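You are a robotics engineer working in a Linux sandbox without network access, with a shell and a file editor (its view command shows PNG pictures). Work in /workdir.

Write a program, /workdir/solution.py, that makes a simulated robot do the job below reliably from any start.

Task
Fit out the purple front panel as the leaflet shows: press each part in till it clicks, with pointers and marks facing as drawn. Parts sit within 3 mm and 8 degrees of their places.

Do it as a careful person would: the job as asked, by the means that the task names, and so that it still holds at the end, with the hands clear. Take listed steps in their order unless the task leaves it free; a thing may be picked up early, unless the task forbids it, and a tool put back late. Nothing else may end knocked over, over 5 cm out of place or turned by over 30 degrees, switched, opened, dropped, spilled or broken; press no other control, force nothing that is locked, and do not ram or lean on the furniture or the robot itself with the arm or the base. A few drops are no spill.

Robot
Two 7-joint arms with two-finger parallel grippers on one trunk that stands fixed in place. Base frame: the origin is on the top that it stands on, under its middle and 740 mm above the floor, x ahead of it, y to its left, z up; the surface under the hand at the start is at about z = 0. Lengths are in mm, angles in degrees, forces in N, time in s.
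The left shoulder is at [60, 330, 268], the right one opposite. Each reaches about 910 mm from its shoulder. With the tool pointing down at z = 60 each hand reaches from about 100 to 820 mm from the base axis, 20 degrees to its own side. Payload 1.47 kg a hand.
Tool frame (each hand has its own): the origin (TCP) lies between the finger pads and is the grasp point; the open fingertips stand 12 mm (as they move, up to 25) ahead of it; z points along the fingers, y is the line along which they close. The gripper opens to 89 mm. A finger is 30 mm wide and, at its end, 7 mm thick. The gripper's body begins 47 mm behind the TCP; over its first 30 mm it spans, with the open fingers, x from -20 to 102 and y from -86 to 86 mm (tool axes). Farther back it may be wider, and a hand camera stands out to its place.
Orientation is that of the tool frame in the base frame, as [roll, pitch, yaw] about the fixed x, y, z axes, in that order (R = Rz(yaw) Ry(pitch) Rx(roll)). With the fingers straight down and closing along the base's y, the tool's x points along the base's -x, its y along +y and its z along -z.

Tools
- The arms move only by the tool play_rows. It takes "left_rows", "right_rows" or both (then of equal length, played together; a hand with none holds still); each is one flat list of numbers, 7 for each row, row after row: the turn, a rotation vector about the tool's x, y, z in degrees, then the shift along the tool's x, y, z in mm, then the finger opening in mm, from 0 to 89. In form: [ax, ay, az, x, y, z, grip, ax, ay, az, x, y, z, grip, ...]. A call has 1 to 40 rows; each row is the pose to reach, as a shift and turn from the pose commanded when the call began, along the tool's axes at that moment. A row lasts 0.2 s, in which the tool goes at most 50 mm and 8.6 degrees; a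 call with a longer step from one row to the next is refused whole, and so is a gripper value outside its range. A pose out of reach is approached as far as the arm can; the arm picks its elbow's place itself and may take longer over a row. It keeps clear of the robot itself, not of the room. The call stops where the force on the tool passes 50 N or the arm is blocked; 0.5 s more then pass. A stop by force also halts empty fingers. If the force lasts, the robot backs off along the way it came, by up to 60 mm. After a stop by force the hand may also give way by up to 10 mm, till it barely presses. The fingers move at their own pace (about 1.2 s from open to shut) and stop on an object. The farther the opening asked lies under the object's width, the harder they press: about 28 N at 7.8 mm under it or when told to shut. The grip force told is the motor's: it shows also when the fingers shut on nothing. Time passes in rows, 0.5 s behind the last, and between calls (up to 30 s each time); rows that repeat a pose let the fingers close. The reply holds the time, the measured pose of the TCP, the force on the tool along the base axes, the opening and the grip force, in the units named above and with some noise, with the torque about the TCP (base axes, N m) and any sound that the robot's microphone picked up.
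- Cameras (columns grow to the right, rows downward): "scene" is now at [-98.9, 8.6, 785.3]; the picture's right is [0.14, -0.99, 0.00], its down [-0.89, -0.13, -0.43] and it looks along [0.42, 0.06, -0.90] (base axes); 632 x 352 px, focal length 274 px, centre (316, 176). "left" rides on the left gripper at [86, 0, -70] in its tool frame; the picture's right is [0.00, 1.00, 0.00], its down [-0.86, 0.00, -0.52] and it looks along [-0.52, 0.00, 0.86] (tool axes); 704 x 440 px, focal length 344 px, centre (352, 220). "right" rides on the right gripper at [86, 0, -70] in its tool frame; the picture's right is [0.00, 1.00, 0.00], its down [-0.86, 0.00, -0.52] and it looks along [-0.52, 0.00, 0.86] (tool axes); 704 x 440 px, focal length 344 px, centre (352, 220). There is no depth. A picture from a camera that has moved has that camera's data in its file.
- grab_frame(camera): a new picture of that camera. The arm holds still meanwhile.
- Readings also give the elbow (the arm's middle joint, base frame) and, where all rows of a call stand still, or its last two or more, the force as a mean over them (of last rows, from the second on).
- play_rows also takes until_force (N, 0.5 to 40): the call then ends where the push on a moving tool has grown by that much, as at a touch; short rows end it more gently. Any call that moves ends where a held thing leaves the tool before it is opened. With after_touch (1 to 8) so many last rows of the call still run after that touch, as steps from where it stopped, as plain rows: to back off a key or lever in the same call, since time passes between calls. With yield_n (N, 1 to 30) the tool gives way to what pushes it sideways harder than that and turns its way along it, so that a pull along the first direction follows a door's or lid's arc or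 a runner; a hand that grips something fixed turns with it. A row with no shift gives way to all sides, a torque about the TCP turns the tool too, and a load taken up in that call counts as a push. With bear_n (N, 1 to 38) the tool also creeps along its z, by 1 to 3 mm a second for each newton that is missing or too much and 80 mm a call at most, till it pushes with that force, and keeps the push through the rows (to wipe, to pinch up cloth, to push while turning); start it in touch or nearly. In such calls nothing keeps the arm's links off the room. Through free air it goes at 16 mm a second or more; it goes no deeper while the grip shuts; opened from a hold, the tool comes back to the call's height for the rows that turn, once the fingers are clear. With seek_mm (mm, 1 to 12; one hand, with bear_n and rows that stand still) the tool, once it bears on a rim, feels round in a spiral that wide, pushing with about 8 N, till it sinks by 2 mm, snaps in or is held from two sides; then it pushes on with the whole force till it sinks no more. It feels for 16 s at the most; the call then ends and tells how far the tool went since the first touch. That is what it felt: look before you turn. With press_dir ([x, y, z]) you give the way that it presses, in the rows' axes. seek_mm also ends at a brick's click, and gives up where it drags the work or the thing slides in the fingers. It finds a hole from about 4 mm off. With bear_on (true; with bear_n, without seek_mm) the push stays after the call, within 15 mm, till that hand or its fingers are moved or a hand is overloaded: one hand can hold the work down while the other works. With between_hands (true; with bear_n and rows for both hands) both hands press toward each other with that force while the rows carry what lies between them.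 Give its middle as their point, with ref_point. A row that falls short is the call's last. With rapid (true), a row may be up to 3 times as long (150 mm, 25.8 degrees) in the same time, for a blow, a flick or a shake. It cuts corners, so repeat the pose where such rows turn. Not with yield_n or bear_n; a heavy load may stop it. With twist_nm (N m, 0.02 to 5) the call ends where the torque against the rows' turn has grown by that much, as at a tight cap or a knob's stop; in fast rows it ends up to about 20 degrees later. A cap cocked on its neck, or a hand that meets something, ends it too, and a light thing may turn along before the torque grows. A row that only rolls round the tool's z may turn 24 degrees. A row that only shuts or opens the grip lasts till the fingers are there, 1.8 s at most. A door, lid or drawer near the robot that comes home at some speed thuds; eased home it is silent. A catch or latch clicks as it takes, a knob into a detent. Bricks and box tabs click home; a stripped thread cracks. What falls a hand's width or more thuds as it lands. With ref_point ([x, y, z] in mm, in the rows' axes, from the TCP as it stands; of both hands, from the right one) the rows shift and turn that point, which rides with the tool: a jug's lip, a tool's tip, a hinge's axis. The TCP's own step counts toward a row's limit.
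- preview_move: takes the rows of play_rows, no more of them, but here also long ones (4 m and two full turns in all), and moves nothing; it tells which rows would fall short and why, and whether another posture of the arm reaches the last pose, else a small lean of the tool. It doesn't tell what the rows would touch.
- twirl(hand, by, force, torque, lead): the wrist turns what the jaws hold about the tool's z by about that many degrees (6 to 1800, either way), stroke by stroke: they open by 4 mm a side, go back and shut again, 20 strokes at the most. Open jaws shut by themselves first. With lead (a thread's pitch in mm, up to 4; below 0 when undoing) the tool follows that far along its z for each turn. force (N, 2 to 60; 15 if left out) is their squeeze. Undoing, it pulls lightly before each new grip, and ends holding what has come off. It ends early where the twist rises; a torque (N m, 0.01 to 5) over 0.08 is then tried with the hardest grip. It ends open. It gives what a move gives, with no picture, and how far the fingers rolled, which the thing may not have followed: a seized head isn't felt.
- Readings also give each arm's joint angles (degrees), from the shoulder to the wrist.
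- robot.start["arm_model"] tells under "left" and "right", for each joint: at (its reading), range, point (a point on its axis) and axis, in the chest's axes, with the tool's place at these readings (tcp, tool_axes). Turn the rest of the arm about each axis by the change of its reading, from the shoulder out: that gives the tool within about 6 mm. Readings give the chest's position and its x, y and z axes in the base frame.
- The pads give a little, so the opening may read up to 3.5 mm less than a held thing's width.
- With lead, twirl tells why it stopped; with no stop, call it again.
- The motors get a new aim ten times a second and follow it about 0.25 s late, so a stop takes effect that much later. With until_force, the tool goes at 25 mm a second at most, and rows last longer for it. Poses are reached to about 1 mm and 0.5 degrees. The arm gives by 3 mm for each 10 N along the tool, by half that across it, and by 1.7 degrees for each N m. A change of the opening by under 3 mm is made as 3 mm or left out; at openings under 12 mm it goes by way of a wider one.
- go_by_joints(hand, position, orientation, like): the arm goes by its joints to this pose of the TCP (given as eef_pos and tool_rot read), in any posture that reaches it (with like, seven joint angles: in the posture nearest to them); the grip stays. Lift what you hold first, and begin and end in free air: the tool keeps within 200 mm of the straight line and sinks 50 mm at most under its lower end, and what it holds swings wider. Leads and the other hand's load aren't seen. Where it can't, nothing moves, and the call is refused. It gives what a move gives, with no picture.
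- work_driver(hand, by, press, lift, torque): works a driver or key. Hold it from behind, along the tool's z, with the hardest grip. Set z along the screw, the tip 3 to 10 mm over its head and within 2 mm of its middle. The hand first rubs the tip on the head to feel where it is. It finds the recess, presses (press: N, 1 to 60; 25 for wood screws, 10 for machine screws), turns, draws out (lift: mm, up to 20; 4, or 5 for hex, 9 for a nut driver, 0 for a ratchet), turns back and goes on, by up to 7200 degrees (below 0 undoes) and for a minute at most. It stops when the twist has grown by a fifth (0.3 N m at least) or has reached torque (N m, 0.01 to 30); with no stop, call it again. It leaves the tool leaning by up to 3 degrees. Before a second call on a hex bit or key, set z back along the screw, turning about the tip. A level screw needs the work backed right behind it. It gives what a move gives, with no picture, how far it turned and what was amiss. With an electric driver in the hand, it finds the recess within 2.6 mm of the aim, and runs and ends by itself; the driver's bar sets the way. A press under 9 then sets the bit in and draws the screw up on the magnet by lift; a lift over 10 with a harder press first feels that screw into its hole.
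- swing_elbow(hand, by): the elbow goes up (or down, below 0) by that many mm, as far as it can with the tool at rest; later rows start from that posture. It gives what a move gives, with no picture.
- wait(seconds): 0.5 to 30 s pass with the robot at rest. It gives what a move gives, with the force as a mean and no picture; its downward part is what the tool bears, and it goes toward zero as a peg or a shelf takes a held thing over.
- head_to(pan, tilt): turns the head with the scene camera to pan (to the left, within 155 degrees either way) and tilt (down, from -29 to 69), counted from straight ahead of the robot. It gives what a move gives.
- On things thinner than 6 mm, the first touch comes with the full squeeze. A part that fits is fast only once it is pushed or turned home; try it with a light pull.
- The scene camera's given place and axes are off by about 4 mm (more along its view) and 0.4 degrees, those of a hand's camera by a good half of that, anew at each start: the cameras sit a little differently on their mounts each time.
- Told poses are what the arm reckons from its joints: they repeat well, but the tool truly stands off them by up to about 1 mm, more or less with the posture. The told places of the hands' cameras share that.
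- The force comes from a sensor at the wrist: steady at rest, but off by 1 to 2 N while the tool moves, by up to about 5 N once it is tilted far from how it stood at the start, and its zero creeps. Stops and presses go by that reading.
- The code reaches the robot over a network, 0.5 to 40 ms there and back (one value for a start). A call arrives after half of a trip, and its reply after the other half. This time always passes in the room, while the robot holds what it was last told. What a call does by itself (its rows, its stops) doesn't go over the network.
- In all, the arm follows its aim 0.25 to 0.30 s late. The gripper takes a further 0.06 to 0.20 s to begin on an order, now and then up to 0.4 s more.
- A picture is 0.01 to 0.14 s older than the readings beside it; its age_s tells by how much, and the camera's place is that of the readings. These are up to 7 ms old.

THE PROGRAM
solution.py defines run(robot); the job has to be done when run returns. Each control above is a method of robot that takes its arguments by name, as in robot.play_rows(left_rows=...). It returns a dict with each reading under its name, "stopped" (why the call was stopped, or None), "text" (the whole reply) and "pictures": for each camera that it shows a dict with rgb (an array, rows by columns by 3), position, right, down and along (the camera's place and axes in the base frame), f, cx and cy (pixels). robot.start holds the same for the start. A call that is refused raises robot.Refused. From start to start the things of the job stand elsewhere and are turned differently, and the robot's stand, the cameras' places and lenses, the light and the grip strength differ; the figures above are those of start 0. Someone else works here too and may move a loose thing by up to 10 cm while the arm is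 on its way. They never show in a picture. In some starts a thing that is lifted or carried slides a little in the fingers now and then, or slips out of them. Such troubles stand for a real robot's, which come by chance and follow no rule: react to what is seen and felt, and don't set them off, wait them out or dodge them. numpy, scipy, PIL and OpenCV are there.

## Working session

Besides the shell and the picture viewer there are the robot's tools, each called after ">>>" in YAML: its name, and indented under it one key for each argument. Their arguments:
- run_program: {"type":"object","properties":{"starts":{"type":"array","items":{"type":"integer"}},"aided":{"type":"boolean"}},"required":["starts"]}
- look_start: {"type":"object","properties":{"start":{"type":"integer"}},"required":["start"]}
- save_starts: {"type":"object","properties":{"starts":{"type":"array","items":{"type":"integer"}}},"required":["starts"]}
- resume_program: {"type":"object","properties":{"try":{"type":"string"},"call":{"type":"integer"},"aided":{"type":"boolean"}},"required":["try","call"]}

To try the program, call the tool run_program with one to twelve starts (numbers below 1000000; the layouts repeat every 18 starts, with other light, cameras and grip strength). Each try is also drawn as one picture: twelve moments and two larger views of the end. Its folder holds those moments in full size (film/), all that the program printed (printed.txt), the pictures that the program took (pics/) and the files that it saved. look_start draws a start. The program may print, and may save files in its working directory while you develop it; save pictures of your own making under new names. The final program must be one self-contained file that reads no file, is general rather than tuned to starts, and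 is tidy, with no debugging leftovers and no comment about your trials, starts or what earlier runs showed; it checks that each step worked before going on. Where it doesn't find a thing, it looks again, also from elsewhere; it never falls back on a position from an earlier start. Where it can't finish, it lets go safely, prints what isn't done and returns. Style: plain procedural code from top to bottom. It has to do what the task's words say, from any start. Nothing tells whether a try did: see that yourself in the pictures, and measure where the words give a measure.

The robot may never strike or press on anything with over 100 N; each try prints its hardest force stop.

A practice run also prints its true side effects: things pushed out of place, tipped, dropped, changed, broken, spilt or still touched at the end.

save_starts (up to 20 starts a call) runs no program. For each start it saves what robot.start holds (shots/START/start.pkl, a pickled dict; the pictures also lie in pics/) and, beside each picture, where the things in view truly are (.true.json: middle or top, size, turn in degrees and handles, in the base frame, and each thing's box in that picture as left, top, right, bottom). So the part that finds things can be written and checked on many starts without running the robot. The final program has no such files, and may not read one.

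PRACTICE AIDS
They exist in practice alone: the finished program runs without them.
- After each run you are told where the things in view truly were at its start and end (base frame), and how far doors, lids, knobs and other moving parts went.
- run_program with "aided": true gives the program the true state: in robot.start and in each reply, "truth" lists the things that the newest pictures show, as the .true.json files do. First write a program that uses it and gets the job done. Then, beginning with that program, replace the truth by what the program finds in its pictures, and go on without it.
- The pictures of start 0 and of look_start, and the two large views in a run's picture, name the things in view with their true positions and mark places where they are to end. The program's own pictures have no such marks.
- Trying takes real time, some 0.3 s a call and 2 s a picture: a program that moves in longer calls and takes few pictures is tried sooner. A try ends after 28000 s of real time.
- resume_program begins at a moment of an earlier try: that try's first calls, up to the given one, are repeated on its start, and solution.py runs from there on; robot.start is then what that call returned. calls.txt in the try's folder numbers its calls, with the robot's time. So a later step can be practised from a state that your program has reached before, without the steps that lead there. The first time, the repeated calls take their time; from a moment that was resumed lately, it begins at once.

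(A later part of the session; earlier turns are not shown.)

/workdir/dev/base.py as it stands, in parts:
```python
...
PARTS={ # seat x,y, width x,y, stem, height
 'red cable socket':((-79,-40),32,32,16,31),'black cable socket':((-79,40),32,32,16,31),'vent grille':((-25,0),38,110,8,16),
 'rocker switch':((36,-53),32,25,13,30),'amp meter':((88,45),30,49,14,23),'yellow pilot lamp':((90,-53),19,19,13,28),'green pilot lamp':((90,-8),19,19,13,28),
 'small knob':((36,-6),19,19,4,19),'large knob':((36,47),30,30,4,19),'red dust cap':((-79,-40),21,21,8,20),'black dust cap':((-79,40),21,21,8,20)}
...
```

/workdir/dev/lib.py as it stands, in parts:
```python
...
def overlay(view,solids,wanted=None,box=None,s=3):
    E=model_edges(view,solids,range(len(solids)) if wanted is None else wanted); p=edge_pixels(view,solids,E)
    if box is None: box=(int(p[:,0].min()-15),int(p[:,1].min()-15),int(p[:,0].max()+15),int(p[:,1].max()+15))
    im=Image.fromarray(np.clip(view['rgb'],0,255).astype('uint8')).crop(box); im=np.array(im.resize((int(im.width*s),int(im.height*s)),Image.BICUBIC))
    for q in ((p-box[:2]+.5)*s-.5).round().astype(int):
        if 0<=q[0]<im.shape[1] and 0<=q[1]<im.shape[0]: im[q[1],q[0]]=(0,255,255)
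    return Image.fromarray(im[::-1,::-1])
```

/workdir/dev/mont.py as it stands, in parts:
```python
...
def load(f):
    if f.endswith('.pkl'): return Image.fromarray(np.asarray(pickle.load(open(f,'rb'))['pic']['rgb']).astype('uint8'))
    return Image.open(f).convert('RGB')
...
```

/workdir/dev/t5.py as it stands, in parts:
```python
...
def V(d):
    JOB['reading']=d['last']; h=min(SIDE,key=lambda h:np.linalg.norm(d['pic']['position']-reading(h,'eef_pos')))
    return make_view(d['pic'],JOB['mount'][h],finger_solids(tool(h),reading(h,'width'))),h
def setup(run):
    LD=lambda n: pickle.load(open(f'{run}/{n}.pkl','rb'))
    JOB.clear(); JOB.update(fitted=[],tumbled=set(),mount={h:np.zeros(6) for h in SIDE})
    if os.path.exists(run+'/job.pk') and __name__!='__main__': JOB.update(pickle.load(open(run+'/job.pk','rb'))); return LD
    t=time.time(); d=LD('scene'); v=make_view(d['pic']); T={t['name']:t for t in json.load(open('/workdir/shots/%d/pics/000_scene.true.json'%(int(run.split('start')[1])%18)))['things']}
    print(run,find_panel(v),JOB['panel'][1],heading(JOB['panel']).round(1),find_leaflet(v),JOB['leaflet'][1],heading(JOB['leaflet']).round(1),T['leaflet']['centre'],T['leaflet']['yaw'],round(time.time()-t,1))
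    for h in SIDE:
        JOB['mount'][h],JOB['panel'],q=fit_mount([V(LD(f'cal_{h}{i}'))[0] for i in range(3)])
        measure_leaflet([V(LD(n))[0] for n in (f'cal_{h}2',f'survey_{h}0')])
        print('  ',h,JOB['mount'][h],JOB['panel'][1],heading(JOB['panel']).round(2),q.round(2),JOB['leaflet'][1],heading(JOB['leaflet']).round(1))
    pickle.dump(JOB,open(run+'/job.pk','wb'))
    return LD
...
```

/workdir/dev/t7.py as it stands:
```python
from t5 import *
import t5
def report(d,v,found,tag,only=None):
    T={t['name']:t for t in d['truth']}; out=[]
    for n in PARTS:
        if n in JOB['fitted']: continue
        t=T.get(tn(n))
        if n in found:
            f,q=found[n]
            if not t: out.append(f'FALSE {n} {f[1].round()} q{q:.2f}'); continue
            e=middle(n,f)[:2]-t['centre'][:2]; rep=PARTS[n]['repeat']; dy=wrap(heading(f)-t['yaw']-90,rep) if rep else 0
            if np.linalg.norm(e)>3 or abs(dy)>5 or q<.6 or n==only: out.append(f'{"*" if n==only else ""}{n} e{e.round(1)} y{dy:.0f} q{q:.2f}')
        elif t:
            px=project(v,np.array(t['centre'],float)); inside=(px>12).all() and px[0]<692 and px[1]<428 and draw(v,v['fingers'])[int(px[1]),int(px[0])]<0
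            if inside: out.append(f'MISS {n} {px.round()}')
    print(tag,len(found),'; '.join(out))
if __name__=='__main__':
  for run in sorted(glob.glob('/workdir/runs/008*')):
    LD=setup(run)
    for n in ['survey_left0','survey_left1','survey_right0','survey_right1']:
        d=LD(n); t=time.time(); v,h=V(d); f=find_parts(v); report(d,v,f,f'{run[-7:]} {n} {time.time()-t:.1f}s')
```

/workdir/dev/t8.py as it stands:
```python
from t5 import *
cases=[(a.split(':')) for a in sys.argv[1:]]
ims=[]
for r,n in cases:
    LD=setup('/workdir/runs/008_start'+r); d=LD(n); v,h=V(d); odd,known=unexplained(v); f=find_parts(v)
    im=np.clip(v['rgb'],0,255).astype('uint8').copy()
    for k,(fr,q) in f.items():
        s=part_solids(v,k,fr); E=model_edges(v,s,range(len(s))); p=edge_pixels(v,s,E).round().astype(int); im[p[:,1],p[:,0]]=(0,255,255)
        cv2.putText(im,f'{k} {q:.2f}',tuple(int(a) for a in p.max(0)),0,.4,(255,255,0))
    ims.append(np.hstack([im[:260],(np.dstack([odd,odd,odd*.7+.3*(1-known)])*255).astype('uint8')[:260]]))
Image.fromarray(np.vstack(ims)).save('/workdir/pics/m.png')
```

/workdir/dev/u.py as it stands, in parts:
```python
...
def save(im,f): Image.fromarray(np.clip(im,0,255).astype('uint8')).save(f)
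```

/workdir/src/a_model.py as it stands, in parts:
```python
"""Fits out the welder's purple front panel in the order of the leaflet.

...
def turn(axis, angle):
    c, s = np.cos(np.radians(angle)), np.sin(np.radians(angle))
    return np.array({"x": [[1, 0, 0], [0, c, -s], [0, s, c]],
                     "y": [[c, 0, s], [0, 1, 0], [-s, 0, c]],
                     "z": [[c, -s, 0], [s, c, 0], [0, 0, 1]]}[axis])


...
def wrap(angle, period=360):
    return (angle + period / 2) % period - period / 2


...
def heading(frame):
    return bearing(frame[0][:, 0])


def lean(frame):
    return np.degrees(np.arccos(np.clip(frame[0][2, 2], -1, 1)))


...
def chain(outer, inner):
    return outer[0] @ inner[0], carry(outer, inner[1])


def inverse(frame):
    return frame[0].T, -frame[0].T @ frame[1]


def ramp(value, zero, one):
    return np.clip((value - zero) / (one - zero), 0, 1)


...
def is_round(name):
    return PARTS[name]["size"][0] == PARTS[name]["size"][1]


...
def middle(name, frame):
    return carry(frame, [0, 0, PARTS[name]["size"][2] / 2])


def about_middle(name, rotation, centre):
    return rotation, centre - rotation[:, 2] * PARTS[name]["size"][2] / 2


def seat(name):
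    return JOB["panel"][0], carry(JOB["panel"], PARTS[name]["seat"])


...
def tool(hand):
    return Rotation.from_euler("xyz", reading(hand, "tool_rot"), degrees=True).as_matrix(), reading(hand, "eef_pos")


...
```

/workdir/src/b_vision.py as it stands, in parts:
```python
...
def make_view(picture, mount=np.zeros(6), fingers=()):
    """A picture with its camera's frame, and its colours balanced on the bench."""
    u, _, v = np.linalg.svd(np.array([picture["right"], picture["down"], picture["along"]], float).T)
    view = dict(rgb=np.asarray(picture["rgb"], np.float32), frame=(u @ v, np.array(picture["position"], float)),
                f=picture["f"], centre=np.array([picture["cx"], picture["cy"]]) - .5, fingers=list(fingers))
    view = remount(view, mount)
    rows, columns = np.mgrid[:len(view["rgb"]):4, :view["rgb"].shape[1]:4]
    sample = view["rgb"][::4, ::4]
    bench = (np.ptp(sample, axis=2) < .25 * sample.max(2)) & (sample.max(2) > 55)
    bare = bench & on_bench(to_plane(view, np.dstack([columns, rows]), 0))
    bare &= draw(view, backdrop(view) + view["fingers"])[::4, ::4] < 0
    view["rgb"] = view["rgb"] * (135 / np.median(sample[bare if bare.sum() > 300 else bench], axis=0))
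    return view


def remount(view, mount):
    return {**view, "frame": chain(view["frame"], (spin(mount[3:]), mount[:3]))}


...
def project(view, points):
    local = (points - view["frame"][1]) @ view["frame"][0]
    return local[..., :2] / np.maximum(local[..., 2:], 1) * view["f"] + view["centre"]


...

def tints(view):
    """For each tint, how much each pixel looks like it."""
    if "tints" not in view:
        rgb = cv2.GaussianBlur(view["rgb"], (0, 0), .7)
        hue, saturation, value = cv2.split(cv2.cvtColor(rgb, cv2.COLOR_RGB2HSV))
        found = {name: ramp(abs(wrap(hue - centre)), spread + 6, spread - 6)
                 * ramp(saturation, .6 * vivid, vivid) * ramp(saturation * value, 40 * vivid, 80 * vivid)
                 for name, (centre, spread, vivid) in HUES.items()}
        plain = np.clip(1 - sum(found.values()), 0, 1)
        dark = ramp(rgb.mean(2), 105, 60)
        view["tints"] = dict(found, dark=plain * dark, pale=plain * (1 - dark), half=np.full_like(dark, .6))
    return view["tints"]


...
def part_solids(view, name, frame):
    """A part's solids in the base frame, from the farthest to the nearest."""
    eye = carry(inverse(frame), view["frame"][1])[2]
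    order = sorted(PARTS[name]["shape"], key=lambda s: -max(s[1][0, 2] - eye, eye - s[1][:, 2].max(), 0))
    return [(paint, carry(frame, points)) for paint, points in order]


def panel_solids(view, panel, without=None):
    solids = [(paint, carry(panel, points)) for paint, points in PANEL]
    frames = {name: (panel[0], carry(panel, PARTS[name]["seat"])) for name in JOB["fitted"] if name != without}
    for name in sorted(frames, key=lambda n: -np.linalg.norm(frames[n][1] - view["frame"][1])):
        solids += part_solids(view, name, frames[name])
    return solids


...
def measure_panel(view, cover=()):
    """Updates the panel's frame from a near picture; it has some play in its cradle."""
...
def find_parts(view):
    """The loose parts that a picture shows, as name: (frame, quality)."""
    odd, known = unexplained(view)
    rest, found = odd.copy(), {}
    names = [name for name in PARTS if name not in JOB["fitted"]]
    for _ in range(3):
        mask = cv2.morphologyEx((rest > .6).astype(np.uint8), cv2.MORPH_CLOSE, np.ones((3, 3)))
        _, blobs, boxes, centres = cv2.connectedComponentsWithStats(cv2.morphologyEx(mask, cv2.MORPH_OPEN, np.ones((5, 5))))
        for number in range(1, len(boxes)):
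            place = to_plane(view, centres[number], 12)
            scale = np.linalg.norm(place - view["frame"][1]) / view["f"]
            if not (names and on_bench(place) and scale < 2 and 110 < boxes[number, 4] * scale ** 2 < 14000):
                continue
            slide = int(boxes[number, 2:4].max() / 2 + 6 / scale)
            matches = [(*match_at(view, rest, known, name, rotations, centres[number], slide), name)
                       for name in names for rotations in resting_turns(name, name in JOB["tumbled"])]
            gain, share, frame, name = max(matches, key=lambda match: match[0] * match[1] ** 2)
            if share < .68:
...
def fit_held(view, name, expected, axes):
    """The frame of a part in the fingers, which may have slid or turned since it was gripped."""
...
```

View /workdir/pics/m.png

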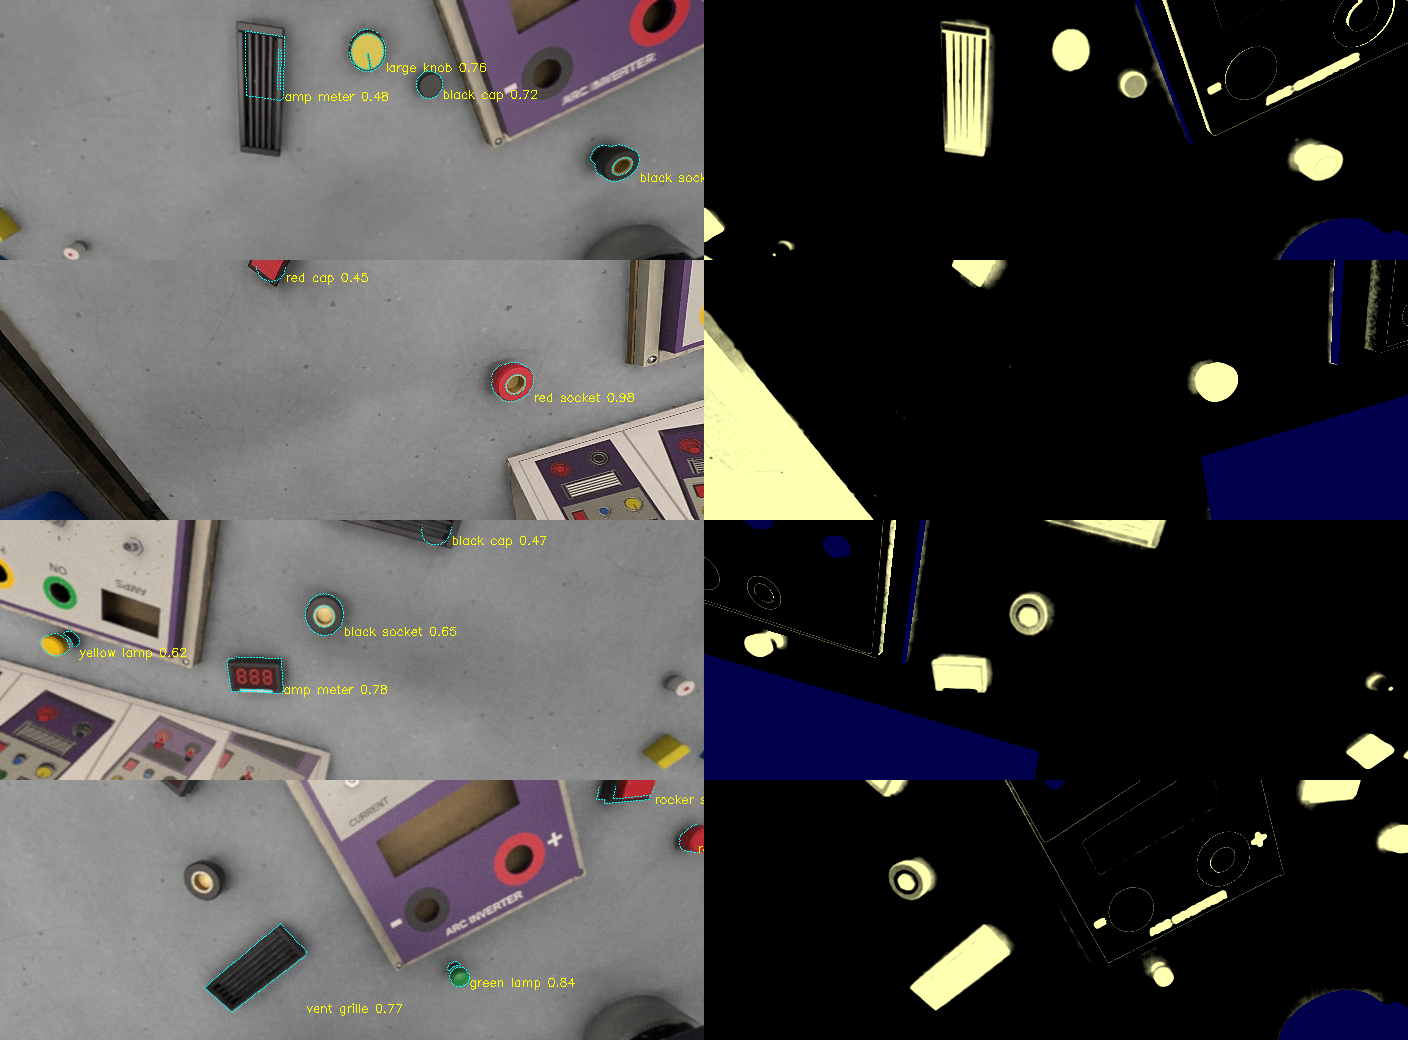

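```bash
cd /workdir; python3 - <<'E'
p='src/b_vision.py'; s=open(p).read()
s=s.replace('''    view["rgb"] = view["rgb"] * (135 / np.median(sample[bare if bare.sum() > 300 else bench], axis=0))
    return view
''','''    view["rgb"] = view["rgb"] * (135 / np.median(sample[bare if bare.sum() > 300 else bench], axis=0))
    grey = view["rgb"][::4, ::4].mean(2)
    weight = (bare & (abs(grey - 135) < 38)) + np.float32(1e-3)
    light = cv2.GaussianBlur(np.clip(grey, 97, 173) * weight, (0, 0), 10) / cv2.GaussianBlur(weight, (0, 0), 10)
    view["light"] = cv2.resize(light, view["rgb"].shape[1::-1])
    return view
''')
s=s.replace('dark = ramp(rgb.mean(2), 105, 60)','dark = ramp(rgb.mean(2) / view["light"], .86, .72)')
s=s.replace('''        mask = cv2.morphologyEx((rest > .6).astype(np.uint8), cv2.MORPH_CLOSE, np.ones((3, 3)))''','''        mask = cv2.morphologyEx((rest > .6).astype(np.uint8), cv2.MORPH_CLOSE, np.ones((5, 5)))''')
s=s.replace('''        for number in range(1, len(boxes)):
''','''        for number in set(range(1, len(boxes))) - {*blobs[[0, -1]].flat, *blobs[:, [0, -1]].flat}:
''')
open(p,'w').write(s)
E
cd dev; python3 t7.py; python3 t8.py 10:survey_left1 19:survey_left1 4:survey_left0 16:survey_left1
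```

```text
start10 survey_left0 0.6s 0 MISS vent grille [289.  52.]; MISS amp meter [148.  71.]
start10 survey_left1 1.2s 4 vent grille e[-2.7 -4.4] y-0 q0.55
start10 survey_right0 0.9s 4 MISS red socket [355.  22.]
start10 survey_right1 1.2s 5 
start13 survey_left0 0.5s 2 MISS vent grille [327.  45.]
start13 survey_left1 1.2s 3 
start13 survey_right0 0.4s 2 
start13 survey_right1 1.3s 5 
start16 survey_left0 0.8s 2 MISS vent grille [273. 111.]; MISS rocker switch [ 22. 117.]; amp meter e[  55.9 -113. ] y125 q0.49
start16 survey_left1 0.6s 1 MISS black socket [688. 152.]; MISS vent grille [224.  33.]; MISS amp meter [181. 133.]
start16 survey_right0 0.4s 2 
start16 survey_right1 1.0s 3 
start19 survey_left0 0.5s 2 MISS vent grille [171.  70.]
start19 survey_left1 1.0s 2 MISS small knob [683.  86.]
start19 survey_right0 0.4s 1 
start19 survey_right1 1.6s 5 
start22 survey_left0 0.5s 3 
start22 survey_left1 1.0s 4 
start22 survey_right0 0.8s 2 
start22 survey_right1 0.7s 3 
_start4 survey_left0 0.7s 3 
_start4 survey_left1 1.1s 4 
_start4 survey_right0 0.7s 2 
_start4 survey_right1 0.9s 3 
```

View /workdir/pics/m.png

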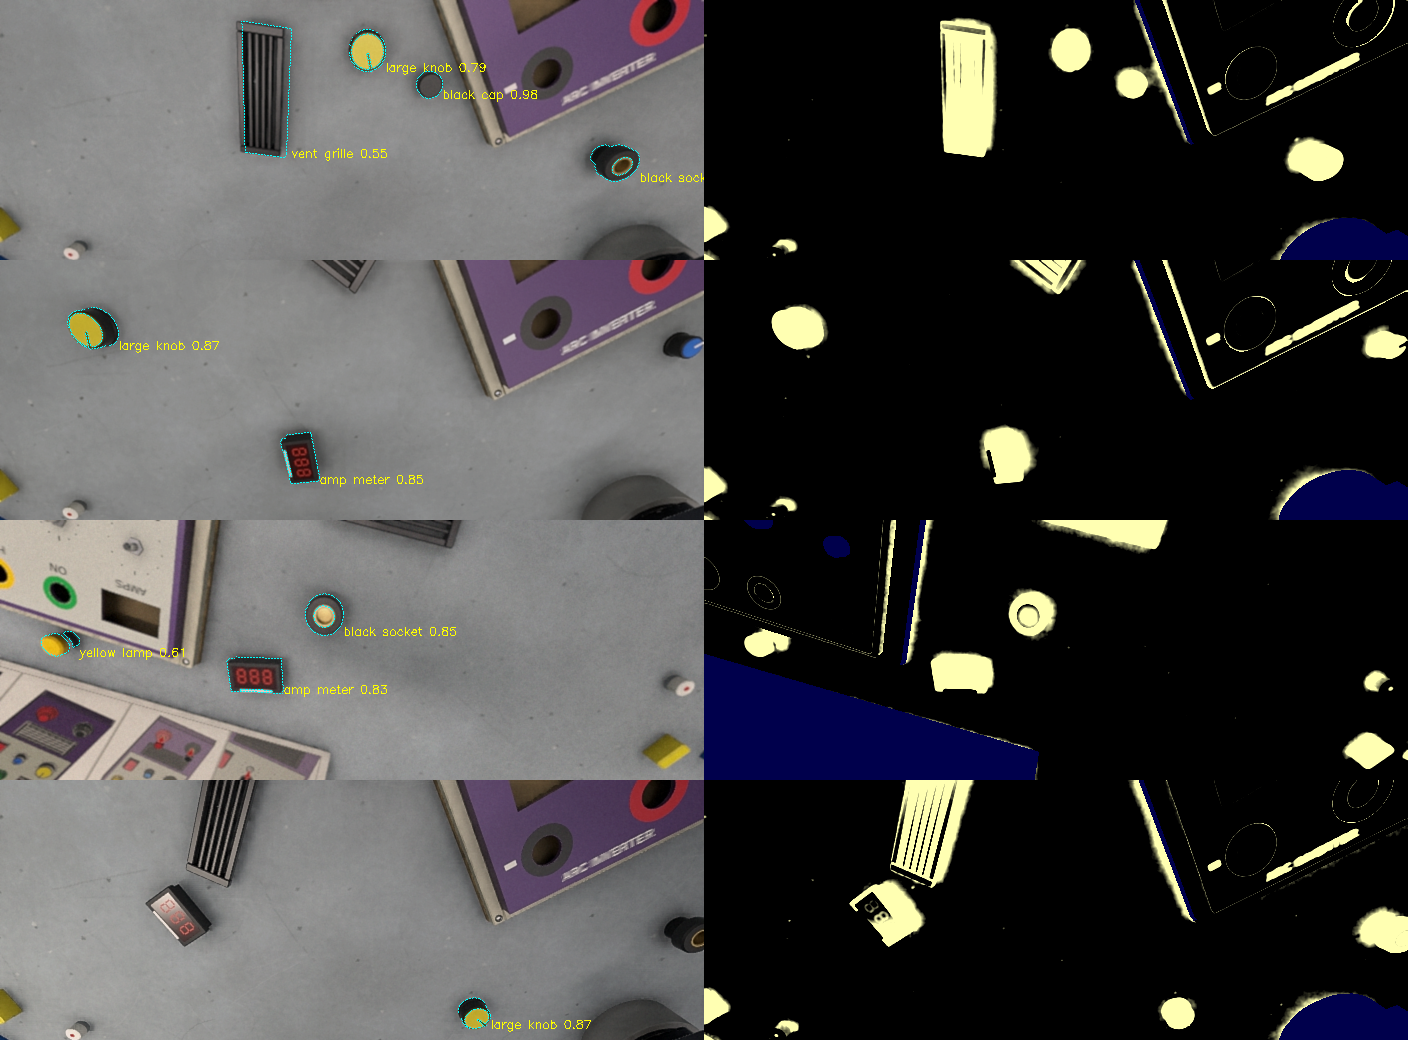

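```bash
cd /workdir; python3 - <<'E'
p='src/b_vision.py'; s=open(p).read()
s=s.replace('''        dark = ramp(rgb.mean(2) / view["light"], .86, .72)
''','''        dark = darkness(rgb.mean(2) / view["light"])
''')
s=s.replace('''def tints(view):''','''def darkness(grey):
    """How black each pixel is. A glossy top is as grey as a shadow, but sharp edges part it from the bench."""
    smooth = cv2.GaussianBlur(grey, (0, 0), .8)
    slope = np.hypot(*np.gradient(smooth))
    count, regions = cv2.connectedComponents((slope < max(.03, 5 * np.median(slope))).astype(np.uint8), connectivity=4)
    wide = np.bincount(regions[smooth > .9], minlength=count) > 400
    wide[0] = False
    enclosed = cv2.erode((~wide[regions]).astype(np.float32), np.ones((5, 5)))
    return np.maximum(ramp(grey, .62, .42), enclosed * ramp(grey, 1.3, .85))


def tints(view):''')
open(p,'w').write(s)
E
cd dev; python3 t7.py; python3 t8.py 10:survey_left1 19:survey_left1 16:survey_left0 16:survey_left1
```

```text
start10 survey_left0 0.3s 1 MISS vent grille [289.  52.]
start10 survey_left1 1.2s 4 
start10 survey_right0 0.9s 4 MISS red socket [355.  22.]
start10 survey_right1 1.2s 5 
start13 survey_left0 0.6s 2 MISS vent grille [327.  45.]
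start13 survey_left1 0.7s 3 
start13 survey_right0 0.4s 2 
start13 survey_right1 1.2s 5 
start16 survey_left0 0.8s 3 MISS rocker switch [ 22. 117.]
start16 survey_left1 0.7s 1 MISS black socket [688. 152.]; MISS vent grille [224.  33.]; MISS amp meter [181. 133.]
start16 survey_right0 0.4s 2 
start16 survey_right1 0.9s 3 
start19 survey_left0 0.4s 2 MISS vent grille [171.  70.]
start19 survey_left1 0.8s 2 MISS small knob [683.  86.]
start19 survey_right0 0.2s 1 
start19 survey_right1 1.2s 5 
start22 survey_left0 0.6s 3 
start22 survey_left1 1.0s 4 
start22 survey_right0 0.7s 2 
start22 survey_right1 0.6s 3 
_start4 survey_left0 0.6s 3 
_start4 survey_left1 0.9s 4 
_start4 survey_right0 0.6s 2 
_start4 survey_right1 0.6s 3 
```

View /workdir/pics/m.png

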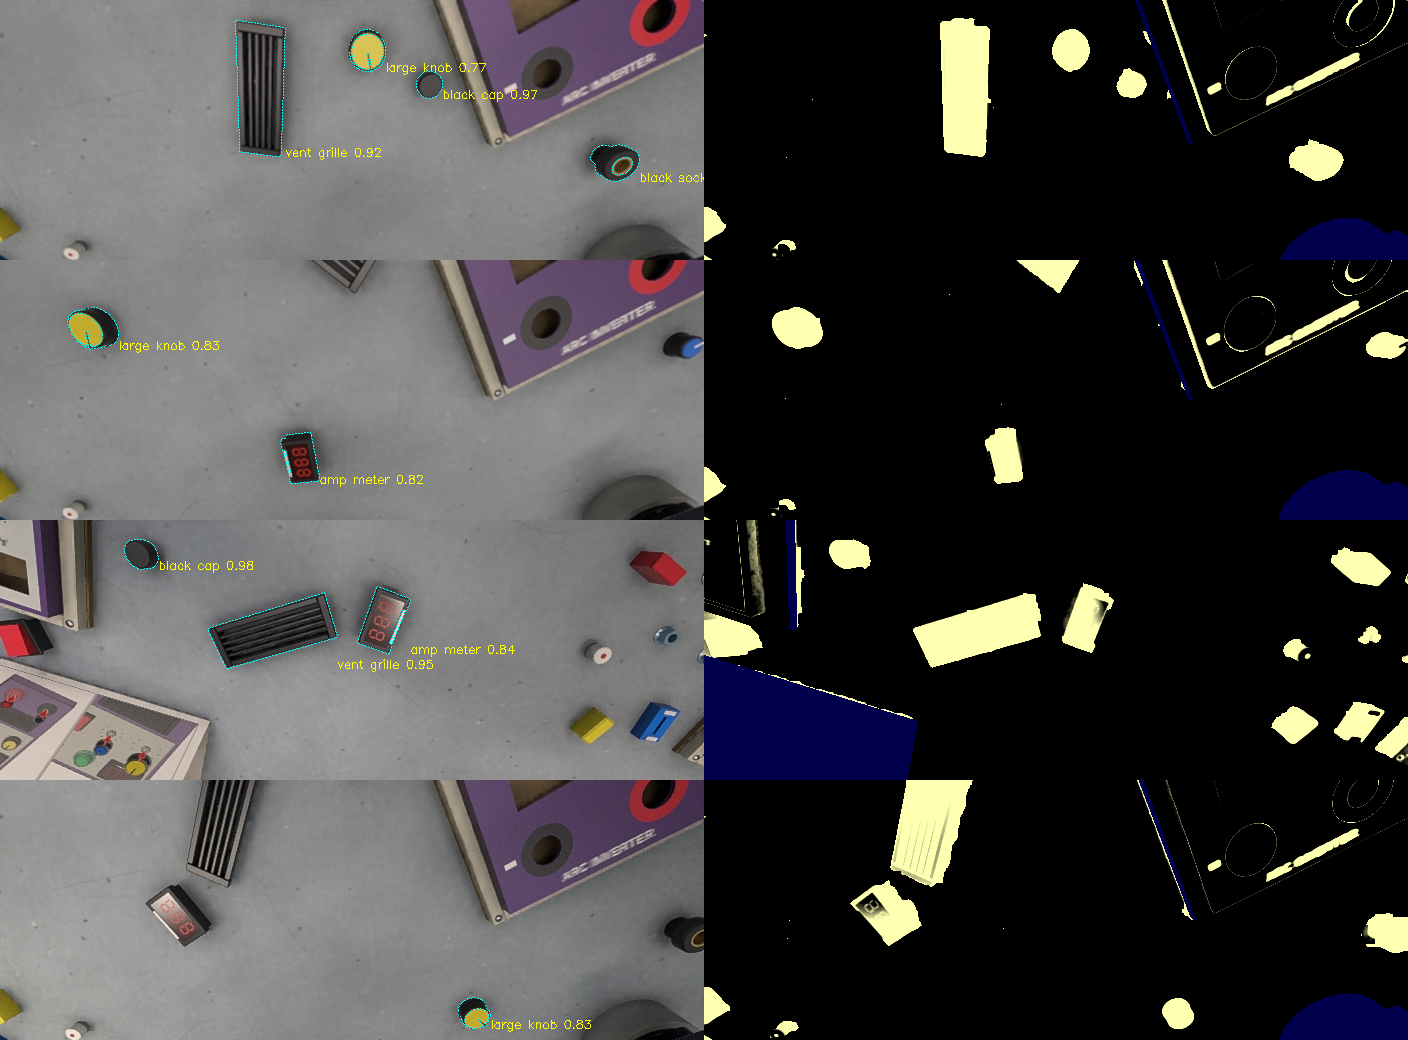

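```bash
cd /workdir/dev; cat > t9.py <<'E'
from t7 import *
def fitted_from(d,skip=None):
    T={t['name']:t for t in d['truth']}
    for n in PARTS:
        if tn(n) in T and n!=skip:
            ok=np.linalg.norm(middle(n,seat(n))-T[tn(n)]['centre'])<5
            if ok and n not in JOB['fitted']: JOB['fitted'].append(n)
if __name__=='__main__':
  for run in sorted(glob.glob('/workdir/runs/008*')):
    LD=setup(run)
    for n in PARTS:
        fn=tn(n).replace(' ','_')+'_look'
        if not os.path.exists(f'{run}/{fn}.pkl'): continue
        d=LD(fn); fitted_from(d); t=time.time(); v,h=V(d); f=find_parts(v); report(d,v,f,f'{run[-2:]} {time.time()-t:.1f}s',n)
E
python3 t9.py
```

```text
10 1.1s 5 *red socket e[ 1.3 -0.6] y0 q0.94
10 1.4s 1 *black socket e[-0.6 -0.1] y0 q0.91
10 1.2s 4 *vent grille e[ 0.2 -0.7] y-0 q0.81
10 0.7s 4 *rocker switch e[0.8 0.8] y0 q0.66; MISS yellow lamp [594. 265.]
10 0.7s 3 *amp meter e[-0.4 -0.5] y-1 q0.70; MISS red cap [685. 326.]
10 0.1s 1 *yellow lamp e[ 1.3 -0.2] y0 q0.88
10 0.2s 3 *green lamp e[ 1.6 -0.3] y0 q0.78
10 0.2s 2 *small knob e[1.9 0.7] y1 q0.84
10 0.2s 2 *large knob e[-0.1 -0.6] y-1 q0.86
10 0.1s 1 *red cap e[1.2 0.1] y0 q0.97
10 0.1s 1 *black cap e[-0.3 -0.4] y0 q0.86
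13 1.5s 4 *red socket e[-2.2  0. ] y0 q0.97; small knob e[-3.5  0.4] y3 q0.86; red cap e[-3.   0.5] y0 q0.97
13 2.1s 4 *black socket e[-0.7  0.8] y0 q0.90
13 0.5s 1 *vent grille e[0.6 0.5] y-1 q0.87; MISS amp meter [94. 54.]
13 0.6s 4 *rocker switch e[-1.8  1.2] y1 q0.66
13 0.3s 1 *amp meter e[ 0. -0.] y-0 q0.90
13 0.2s 3 *yellow lamp e[-1.1  0.7] y0 q0.91; small knob e[-1.7  1.9] y6 q0.84
13 0.2s 2 *green lamp e[-0.3  0.2] y0 q0.88
13 0.2s 1 *small knob e[-3.  1.] y1 q0.85
13 0.1s 1 *large knob e[-0.1  0.4] y0 q0.88
13 0.1s 2 *red cap e[-2.1  1.4] y0 q0.99
13 0.1s 1 *black cap e[-2.3  0.7] y0 q0.97
16 0.8s 2 *vent grille e[ 0.4 -0.5] y-0 q0.80; rocker switch e[-0.2  0.6] y179 q0.66; MISS black cap [234. 280.]
16 0.8s 2 *rocker switch e[-0.6  0.3] y0 q0.68
16 0.4s 2 *amp meter e[-0.7  0.5] y-0 q0.74
16 0.2s 3 *yellow lamp e[ 0.6 -0.5] y0 q0.86
16 0.2s 3 *green lamp e[ 1.  -0.9] y0 q0.83
16 0.2s 1 *small knob e[ 0.9 -0.7] y0 q0.77
16 0.1s 2 *large knob e[-0.5 -0.3] y-1 q0.87
16 0.1s 1 *red cap e[ 0.9 -1.1] y0 q0.88
16 0.1s 1 *black cap e[-0.7  0.3] y0 q0.95
19 0.9s 3 *red socket e[-0.4  1.2] y0 q0.94; black socket e[0.3 3.1] y0 q0.92
19 0.8s 1 *black socket e[1.1 0.2] y0 q0.85; MISS vent grille [657.  17.]
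19 1.2s 2 *vent grille e[1.5 0.5] y0 q0.81
19 0.5s 3 *rocker switch e[-0.2  1. ] y0 q0.66
19 0.2s 1 *amp meter e[ 0.9 -0.3] y-0 q0.84
19 0.5s 3 *small knob e[-0.8  2. ] y-0 q0.84
19 0.3s 1 *large knob e[ 0.1 -0.5] y0 q0.87; MISS black cap [213. 264.]
19 0.3s 2 *red cap e[-0.7  1.8] y0 q0.98
19 0.2s 1 *black cap e[0.8 0. ] y0 q0.96
22 0.7s 2 *red socket e[-1.8  1.1] y0 q0.92; MISS yellow lamp [678. 279.]
22 0.9s 3 *black socket e[0.3 0.3] y0 q0.91
22 1.2s 2 *vent grille e[-0.4 -0.5] y-0 q0.84
22 1.0s 4 *rocker switch e[-1.2  1. ] y-0 q0.76; MISS yellow lamp [589. 355.]
22 0.3s 1 *amp meter e[-0.1  0.3] y-0 q0.83; MISS yellow lamp [ 28. 137.]
22 0.2s 2 *yellow lamp e[-0.1  0.8] y0 q0.84
22 0.2s 1 *green lamp e[0.2 0.7] y0 q0.92; MISS large knob [ 19. 302.]
22 0.1s 1 *small knob e[-1.9  1.3] y0 q0.85
22 0.1s 2 *large knob e[-0.9  1.1] y0 q0.90
22 0.1s 1 *red cap e[-1.3  1.2] y0 q0.98
t4 0.9s 3 *red socket e[-0.   0.8] y0 q0.90
t4 1.0s 3 *black socket e[ 0.4 -1.1] y0 q0.89; vent grille e[ 0.1 -1. ] y-0 q0.57
t4 1.0s 2 *vent grille e[ 0.1 -1.3] y-0 q0.79
t4 0.8s 4 *rocker switch e[0.8 0.2] y0 q0.72; MISS yellow lamp [590. 342.]
t4 0.2s 1 *amp meter e[ 0.3 -0.4] y-0 q0.83; MISS yellow lamp [ 38. 141.]
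t4 0.2s 2 *yellow lamp e[-0.2 -0.1] y0 q0.66
t4 0.2s 1 *green lamp e[-0.7 -0.4] y0 q0.86; MISS large knob [ 27. 305.]
t4 0.1s 1 *small knob e[-0.2  1.2] y-0 q0.83
t4 0.2s 2 *large knob e[0.5 0.2] y-1 q0.89
t4 0.1s 1 *red cap e[0.8 0.2] y0 q0.97
```

```bash
cd /workdir/dev; cat > t10.py <<'E'
from t9 import *
ims=[]
for run in sorted(glob.glob('/workdir/runs/008*')):
    LD=setup(run); out=[]
    TP={t['name']:t for t in json.load(open('/workdir/shots/%d/pics/000_scene.true.json'%(int(run.split('start')[1])%18)))['things']}['front panel']['centre']
    for n in PARTS:
        fn=tn(n).replace(' ','_')
        if not os.path.exists(f'{run}/{fn}_hover.pkl'): continue
        d=LD(fn+'_look'); fitted_from(d); v,h=V(d); f=find_parts(v)[n][0]
        JOB['reading']=LD(fn+'_shut')['last']; held=chain(inverse(tool(h)),f)
        held[1][1]=0
        if not is_round(n):
            held=(turn('z',-wrap(heading(held),90))@held[0],held[1])
        d=LD(fn+'_hover'); fitted_from(d,n); t0=time.time(); v,h=V(d); ex=chain(tool(h),held)
        ok=measure_panel(v,[('unknown',p) for _,p in part_solids(v,n,ex)])
        g,q=fit_held(v,n,ex,tool(h)[0]); t={t['name']:t for t in d['truth']}[tn(n)]
        e=middle(n,g)-t['centre']-(JOB['panel'][1]-[*TP[:2],38]); rep=PARTS[n]['repeat']; dy=wrap(heading(g)-t['yaw']-90,rep) if rep else 0
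        print(run[-2:],'%-13s'%n,ok,'e',e.round(1),'yaw %.1f'%dy,'moved',(tool(h)[0].T@(middle(n,g)-middle(n,ex))).round(1),'lean %.1f/%d q %.2f'%(lean(g),t['tilt'],q),'panel',(JOB['panel'][1]-[*TP[:2],38]).round(1),'%.1fs'%(time.time()-t0))
        if run[-2:] in sys.argv[1:]:
            s=panel_solids(v,JOB['panel'],n)+v['fingers']; p=project(v,middle(n,g)).astype(int)
            ims.append(overlay(v,s+part_solids(v,n,g),None,(p[0]-90,p[1]-80,p[0]+90,p[1]+80),1.8))
W,H=ims[0].size; M=Image.new('RGB',(W*4,H*((len(ims)+3)//4)))
for i,im in enumerate(ims): M.paste(im,(i%4*W,i//4*H))
M.save('/workdir/pics/m.png')
E
python3 t10.py 10
```

```text
10 red socket    True e [-0.7  0.4  0.6] yaw 0.0 moved [-0.2  0.1  0. ] lean 0.3/0 q 0.88 panel [ 1.2  0.1 -0.3] 0.2s
10 black socket  True e [ 0.8 -0.7  0.3] yaw 0.0 moved [-0.2 -0.7 -0. ] lean 0.3/0 q 0.95 panel [-1.  -0.5 -0.3] 0.1s
10 vent grille   True e [-0.2 -1.6 -1.5] yaw -0.7 moved [ 2.9 -0.2  0.9] lean 1.0/0 q 0.61 panel [ 0.3 -0.3  0.2] 0.3s
10 rocker switch True e [-4.2 -1.1  3.3] yaw -0.1 moved [ 3.6 -0.  -2.8] lean 3.3/0 q 0.92 panel [ 0.9  1.  -0.3] 0.2s
10 amp meter     True e [-0.4 -0.6  0.3] yaw -0.0 moved [ 0.4 -0.8  4.2] lean 1.6/1 q 0.89 panel [-0. -0. -0.] 0.2s
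10 yellow lamp   True e [-1.6  0.   0.9] yaw 0.0 moved [ 2.   0.  -0.6] lean 8.2/1 q 0.65 panel [ 0.5  0.6 -0.4] 0.2s
10 green lamp    True e [-0.2 -0.2  0.7] yaw 0.0 moved [ 0.1 -0.1  0. ] lean 0.5/0 q 0.94 panel [ 0.5  0.3 -0.6] 0.1s
10 small knob    True e [-0.1 -0.8  0.8] yaw 0.7 moved [-1.3 -0.1 -0. ] lean 0.2/1 q 0.84 panel [ 0.7  1.  -0.4] 0.3s
10 large knob    True e [ 0.6 -0.8  0.1] yaw -0.8 moved [ 0.1 -0.5 -0.1] lean 0.3/0 q 0.82 panel [-0.7 -0.3  0.1] 0.4s
10 red cap       True e [ 2.1 -0.6 -0.3] yaw 0.0 moved [-0.2 -0.  -0. ] lean 0.4/1 q 0.61 panel [-0.7  0.1 -0.2] 0.2s
13 red socket    True e [ 0.4  0.2 -0.4] yaw 0.0 moved [-0.5  0.7 -0. ] lean 0.4/0 q 0.89 panel [-2.   1.1  0.2] 0.2s
13 black socket  True e [2.9 0.2 0.7] yaw 0.0 moved [-0.1  1.  -0. ] lean 0.1/0 q 0.91 panel [-3.   0.9 -0.1] 0.1s
13 vent grille   True e [-0.5  1.1 -0.6] yaw -0.3 moved [-0.1 -0.6  0. ] lean 0.1/0 q 0.74 panel [ 0.6 -0.6  0.5] 0.2s
13 rocker switch True e [-4.4 -0.7  4.1] yaw -0.3 moved [ 5.7  0.5 -4.5] lean 5.1/1 q 0.89 panel [-2.5  1.4 -0.1] 0.2s
13 amp meter     True e [-1.1 -0.4  2.2] yaw -0.1 moved [ 2.3  0.6 -2.5] lean 0.7/1 q 0.82 panel [-1.   1.5  0.3] 0.2s
13 yellow lamp   True e [-0.1  0.1  0.2] yaw 0.0 moved [ 1.5 -0.1  0.1] lean 0.2/0 q 0.71 panel [-2.   0.4 -0.4] 0.2s
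13 green lamp    True e [ 1.1 -1.2 -0.5] yaw 0.0 moved [-0.7  0.9 -0. ] lean 0.0/0 q 0.74 panel [-0.7  1.7 -0.1] 0.2s
13 small knob    True e [ 0.4 -0.5 -0.1] yaw 1.8 moved [-1.9  1.1 -0.1] lean 0.3/1 q 0.83 panel [-2.4  0.8  0.2] 0.3s
13 large knob    True e [-0.4 -0.4  1.1] yaw -0.1 moved [ 0.1  0.5 -1. ] lean 0.5/0 q 0.86 panel [-0.8  1.1  0.1] 0.3s
13 red cap       True e [ 2.5 -0.5  0.7] yaw 0.0 moved [-0.   0.5 -0.6] lean 12.5/0 q 0.45 panel [-4.1  1.3  0.1] 0.2s
13 black cap     True e [ 0.2 -0.6 -7.2] yaw 0.0 moved [ 0.5 -0.1  6.9] lean 0.7/0 q 0.55 panel [-3.8  1.1 -0.2] 0.2s
16 vent grille   True e [-0.3  0.1 -0.4] yaw 0.3 moved [0.8 0.7 0.2] lean 0.2/0 q 0.80 panel [-0.7  0.4 -0.1] 0.2s
16 rocker switch True e [-3.9 -1.1  3.9] yaw 0.4 moved [ 4.5  0.1 -3.5] lean 3.6/1 q 0.91 panel [-1.   0.7 -0.1] 0.2s
16 amp meter     True e [-0.3  0.3  0.3] yaw 0.1 moved [1.  0.3 0. ] lean 0.5/1 q 0.93 panel [-0.6  0.2 -0. ] 0.1s
16 yellow lamp   True e [-1.5  0.2  1. ] yaw 0.0 moved [ 1.5 -0.8 -1.1] lean 11.6/1 q 0.64 panel [ 0.3 -0.8 -0.1] 0.2s
16 green lamp    True e [-0.6  0.5  0.4] yaw 0.0 moved [-0.1 -0.5 -0.1] lean 4.6/1 q 0.84 panel [ 1.  -0.8 -0. ] 0.2s
16 small knob    True e [ 0.1 -0.4  0.3] yaw 4.6 moved [ 0.2 -1.   0. ] lean 0.2/0 q 0.59 panel [ 0.4  0.2 -0.1] 0.3s
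16 large knob    True e [0.2 0.2 0.6] yaw 0.1 moved [1.7 0.3 0.1] lean 0.3/1 q 0.97 panel [-1.2 -0.3 -0.5] 0.1s
16 red cap       True e [ 0.4 -0.5  0.8] yaw 0.0 moved [-0.2 -0.4 -1. ] lean 12.5/1 q 0.42 panel [ 0.4 -0.3 -0.1] 0.2s
16 black cap     True e [-0.3 -0.8  0.2] yaw 0.0 moved [-0.   0.3 -0. ] lean 0.3/0 q 1.06 panel [-0.2  1.  -0.4] 0.1s
19 red socket    True e [ 0.3 -0.3  0.4] yaw 0.0 moved [1.5 1.3 0.1] lean 0.3/0 q 0.86 panel [-0.6  2.  -0.1] 0.2s
19 black socket  True e [ 1.5 -0.2  1. ] yaw 0.0 moved [ 0.4 -0.4  0.1] lean 0.5/1 q 0.87 panel [-1.1  0.  -0.4] 0.2s
19 vent grille   True e [-0.7  0.2 -1.8] yaw -0.5 moved [ 0.7 -0.6  1.8] lean 1.2/0 q 0.73 panel [ 1.4 -0.  -0.1] 0.2s
19 rocker switch True e [-3.3 -0.1  2.7] yaw -0.5 moved [ 5.9  0.8 -3.1] lean 2.9/0 q 0.89 panel [-0.9  1.6  0.1] 0.2s
19 small knob    True e [-0.4 -0.6 -0.4] yaw -0.5 moved [-0.5  1.1 -0. ] lean 0.4/1 q 0.86 panel [-0.5  2.1 -0.1] 0.3s
19 large knob    True e [0.5 0.4 1.5] yaw -0.7 moved [ 1.2 -0.  -0.9] lean 0.9/0 q 0.82 panel [ 1.   0.5 -0. ] 0.3s
19 red cap       True e [ 2.5 -0.3 -0.5] yaw 0.0 moved [-0.4  0.9 -0. ] lean 0.2/1 q 0.58 panel [-2.8  1.9  0.1] 0.2s
19 black cap     True e [-0.   0.4 -7.2] yaw 0.0 moved [ 1.1 -0.1  7.5] lean 0.9/0 q 0.49 panel [-1.2 -0.6 -0.5] 0.1s
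22 red socket    True e [-0.3 -0.4  0.1] yaw 0.0 moved [ 0.1  0.6 -0.6] lean 0.3/0 q 0.85 panel [-2.   1.4  0.1] 0.1s
22 black socket  True e [ 2.4 -0.7 -0.7] yaw 0.0 moved [-0.7  0.1  0. ] lean 0.4/1 q 0.94 panel [-1.6  1.   0.1] 0.1s
22 vent grille   True e [ 0.   1.4 -0.7] yaw 0.4 moved [ 0.7 -0.5  2.4] lean 0.7/0 q 0.78 panel [ 0.5 -0.2  0.4] 0.2s
22 rocker switch True e [1.  3.  2.2] yaw -0.2 moved [ 1.9 -2.  -2.4] lean 3.4/0 q 0.77 panel [-1.9  1.4 -0. ] 0.2s
22 amp meter     True e [ 1.9 -0.8  2. ] yaw -0.1 moved [ 2.6 -0.4 -2.5] lean 4.7/0 q 0.87 panel [-0.3  1.1  0.1] 0.2s
22 yellow lamp   True e [-0.4 -0.9  1.1] yaw 0.0 moved [ 1.1 -0.1 -0.8] lean 6.1/0 q 0.73 panel [0.3 0.9 0.1] 0.2s
22 green lamp    True e [ 0.3 -0.4 -0.2] yaw 0.0 moved [ 0.  0. -0.] lean 0.7/2 q 0.90 panel [-0.1  1.1  0.1] 0.2s
22 small knob    True e [-0.3 -0.8 -0.1] yaw -0.5 moved [ 0.   0.4 -0. ] lean 0.4/0 q 0.80 panel [-1.4  1.5 -0.2] 0.3s
22 large knob    True e [-0.3  0.4 -0.1] yaw 0.6 moved [3.8 0.3 0.1] lean 0.1/0 q 0.99 panel [-2.2  0.5 -0.4] 0.1s
22 red cap       True e [ 3.  -0.2 -0.5] yaw 0.0 moved [-0.2  0.3 -0. ] lean 0.3/1 q 0.47 panel [-3.8  1.6  0. ] 0.2s
t4 red socket    True e [-0.  -0.1  0.6] yaw 0.0 moved [0.2 1.3 0. ] lean 0.2/0 q 0.88 panel [ 0.9  0.5 -0.4] 0.1s
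t4 black socket  True e [-0.3 -0.4  0.4] yaw 0.0 moved [-0.6 -0.6 -0. ] lean 0.1/0 q 0.92 panel [ 0.  -0.4 -0. ] 0.1s
t4 vent grille   True e [-0.5  1.3 -0.3] yaw 0.1 moved [ 1.9 -0.3  0.2] lean 0.2/0 q 0.74 panel [ 0.6 -1.3  0.1] 0.2s
t4 rocker switch True e [-0.8  3.1  2.1] yaw -0.1 moved [ 4.3  0.9 -1.8] lean 4.0/1 q 0.78 panel [ 1.  -0.3 -0.1] 0.2s
t4 amp meter     True e [ 1.2 -0.4  1.5] yaw -0.0 moved [ 1.7  0.7 -2. ] lean 4.7/0 q 0.89 panel [ 1.1 -0.4  0.2] 0.2s
t4 yellow lamp   True e [-0.5 -0.1  0.1] yaw 0.0 moved [ 2.2 -0.5  0. ] lean 8.7/0 q 0.54 panel [-0.5 -0.4  0. ] 0.2s
t4 green lamp    True e [0.3 0.1 0. ] yaw 0.0 moved [-0.3 -0.9 -0. ] lean 0.3/0 q 0.89 panel [-0.5 -0.4 -0. ] 0.2s
t4 small knob    True e [ 0.7  0.2 -0.5] yaw 1.5 moved [-1.3  0.9 -0.1] lean 0.4/1 q 0.75 panel [ 0.4 -0.  -0. ] 0.3s
t4 large knob    True e [ 0.   0.1 -0. ] yaw -0.2 moved [-1.3  0.8 -0.1] lean 0.3/0 q 0.96 panel [ 0.5  0.1 -0. ] 0.1s
t4 red cap       True e [ 2.5 -0.2  0.2] yaw 0.0 moved [-0.6  0.6 -0. ] lean 0.4/0 q 0.56 panel [-1.2 -0.1 -0.4] 0.2s
```

View /workdir/pics/m.png

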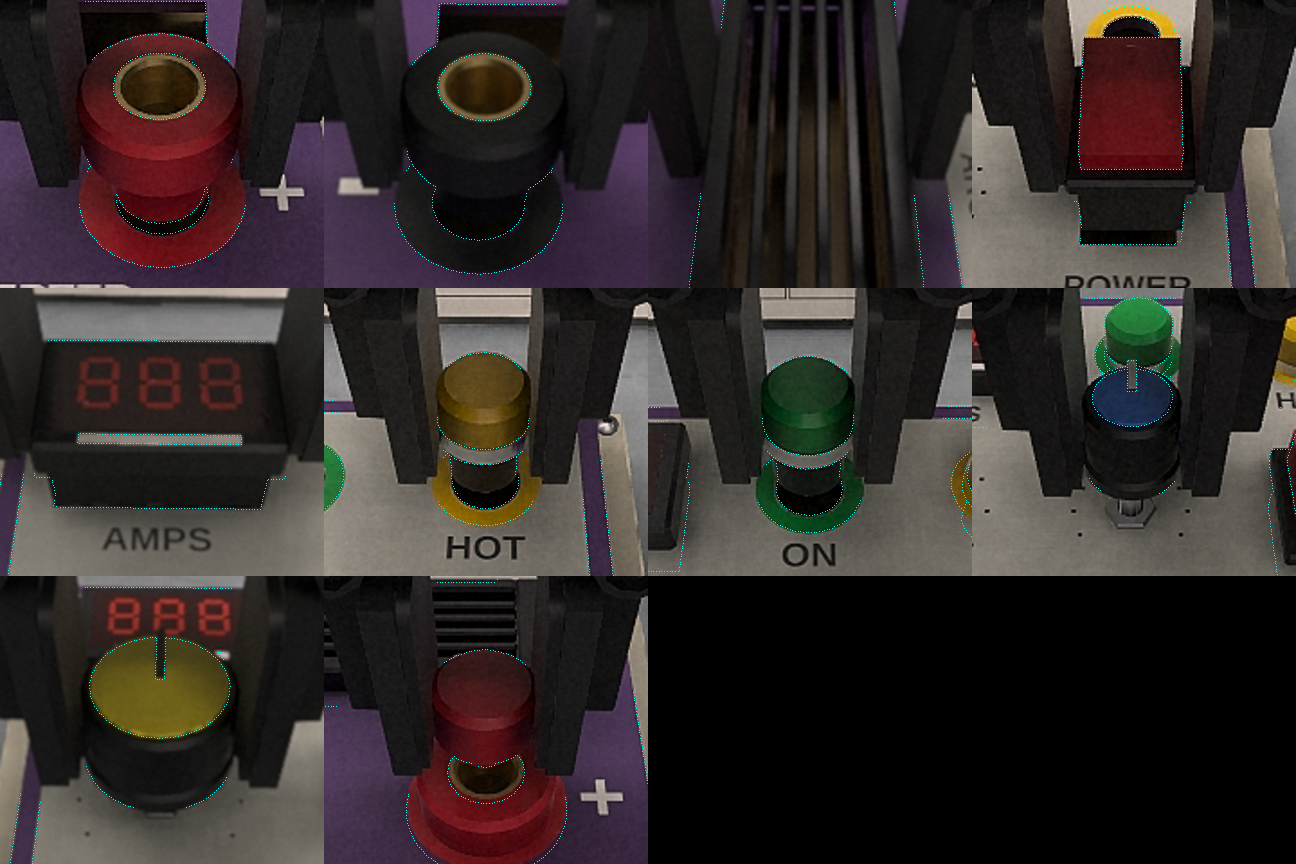

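```bash
cd /workdir/dev; cat > t11.py <<'E'
from t9 import *
ims=[]
for r,n in [('13','red cap'),('13','black socket')]:
    LD=setup('/workdir/runs/008_start'+r)
    d=LD(tn(n).replace(' ','_')+'_hover'); fitted_from(d,n); v,h=V(d)
    t={t['name']:t for t in d['truth']}[tn(n)]
    ex=about_middle(n,np.eye(3),np.array(t['centre'],float)); 
    measure_panel(v,[('unknown',p) for _,p in part_solids(v,n,ex)]); print(h,JOB['panel'][1],heading(JOB['panel']),[(t['name'],t['centre']) for t in d['truth']])
    ims.append(np.array(overlay(v,panel_solids(v,JOB['panel'],n)+v['fingers'],None,(0,0,704,440),1.3)))
Image.fromarray(np.vstack(ims)).save('/workdir/pics/m.png')
E
python3 t11.py
```

```text
right [340.92   6.32  38.06] 0.06631969841947091 [('black cable socket', [266.0, 45.0, 36.0]), ('black dust cap', [230.0, -146.0, 10.0]), ('red cable socket', [266.0, -35.0, 36.0]), ('red dust cap', [265.0, -36.0, 68.0]), ('green pilot lamp', [435.0, -3.0, 38.0]), ('yellow pilot lamp', [435.0, -48.0, 38.0]), ('large knob', [381.0, 52.0, 50.0]), ('small knob', [381.0, -1.0, 50.0]), ('rocker switch', [381.0, -47.0, 38.0]), ('amp meter', [433.0, 50.0, 36.0]), ('vent grille', [320.0, 5.0, 39.0]), ('front panel', [345.0, 5.0, 30.0]), ('leaflet', [614.0, 23.0, 133.0])]
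left [344.5    5.83  37.88] -0.3959342894036963 [('black cable socket', [265.0, 45.0, 56.0]), ('black dust cap', [230.0, -146.0, 10.0]), ('red cable socket', [266.0, -35.0, 36.0]), ('red dust cap', [308.0, -145.0, 10.0]), ('green pilot lamp', [319.0, 165.0, 14.0]), ('yellow pilot lamp', [420.0, -333.0, 14.0]), ('large knob', [260.0, 177.0, 9.0]), ('small knob', [458.0, -164.0, 9.0]), ('rocker switch', [173.0, -177.0, 15.0]), ('amp meter', [461.0, 204.0, 12.0]), ('vent grille', [346.0, 291.0, 8.0]), ('front panel', [345.0, 5.0, 30.0]), ('leaflet', [614.0, 23.0, 133.0])]
```

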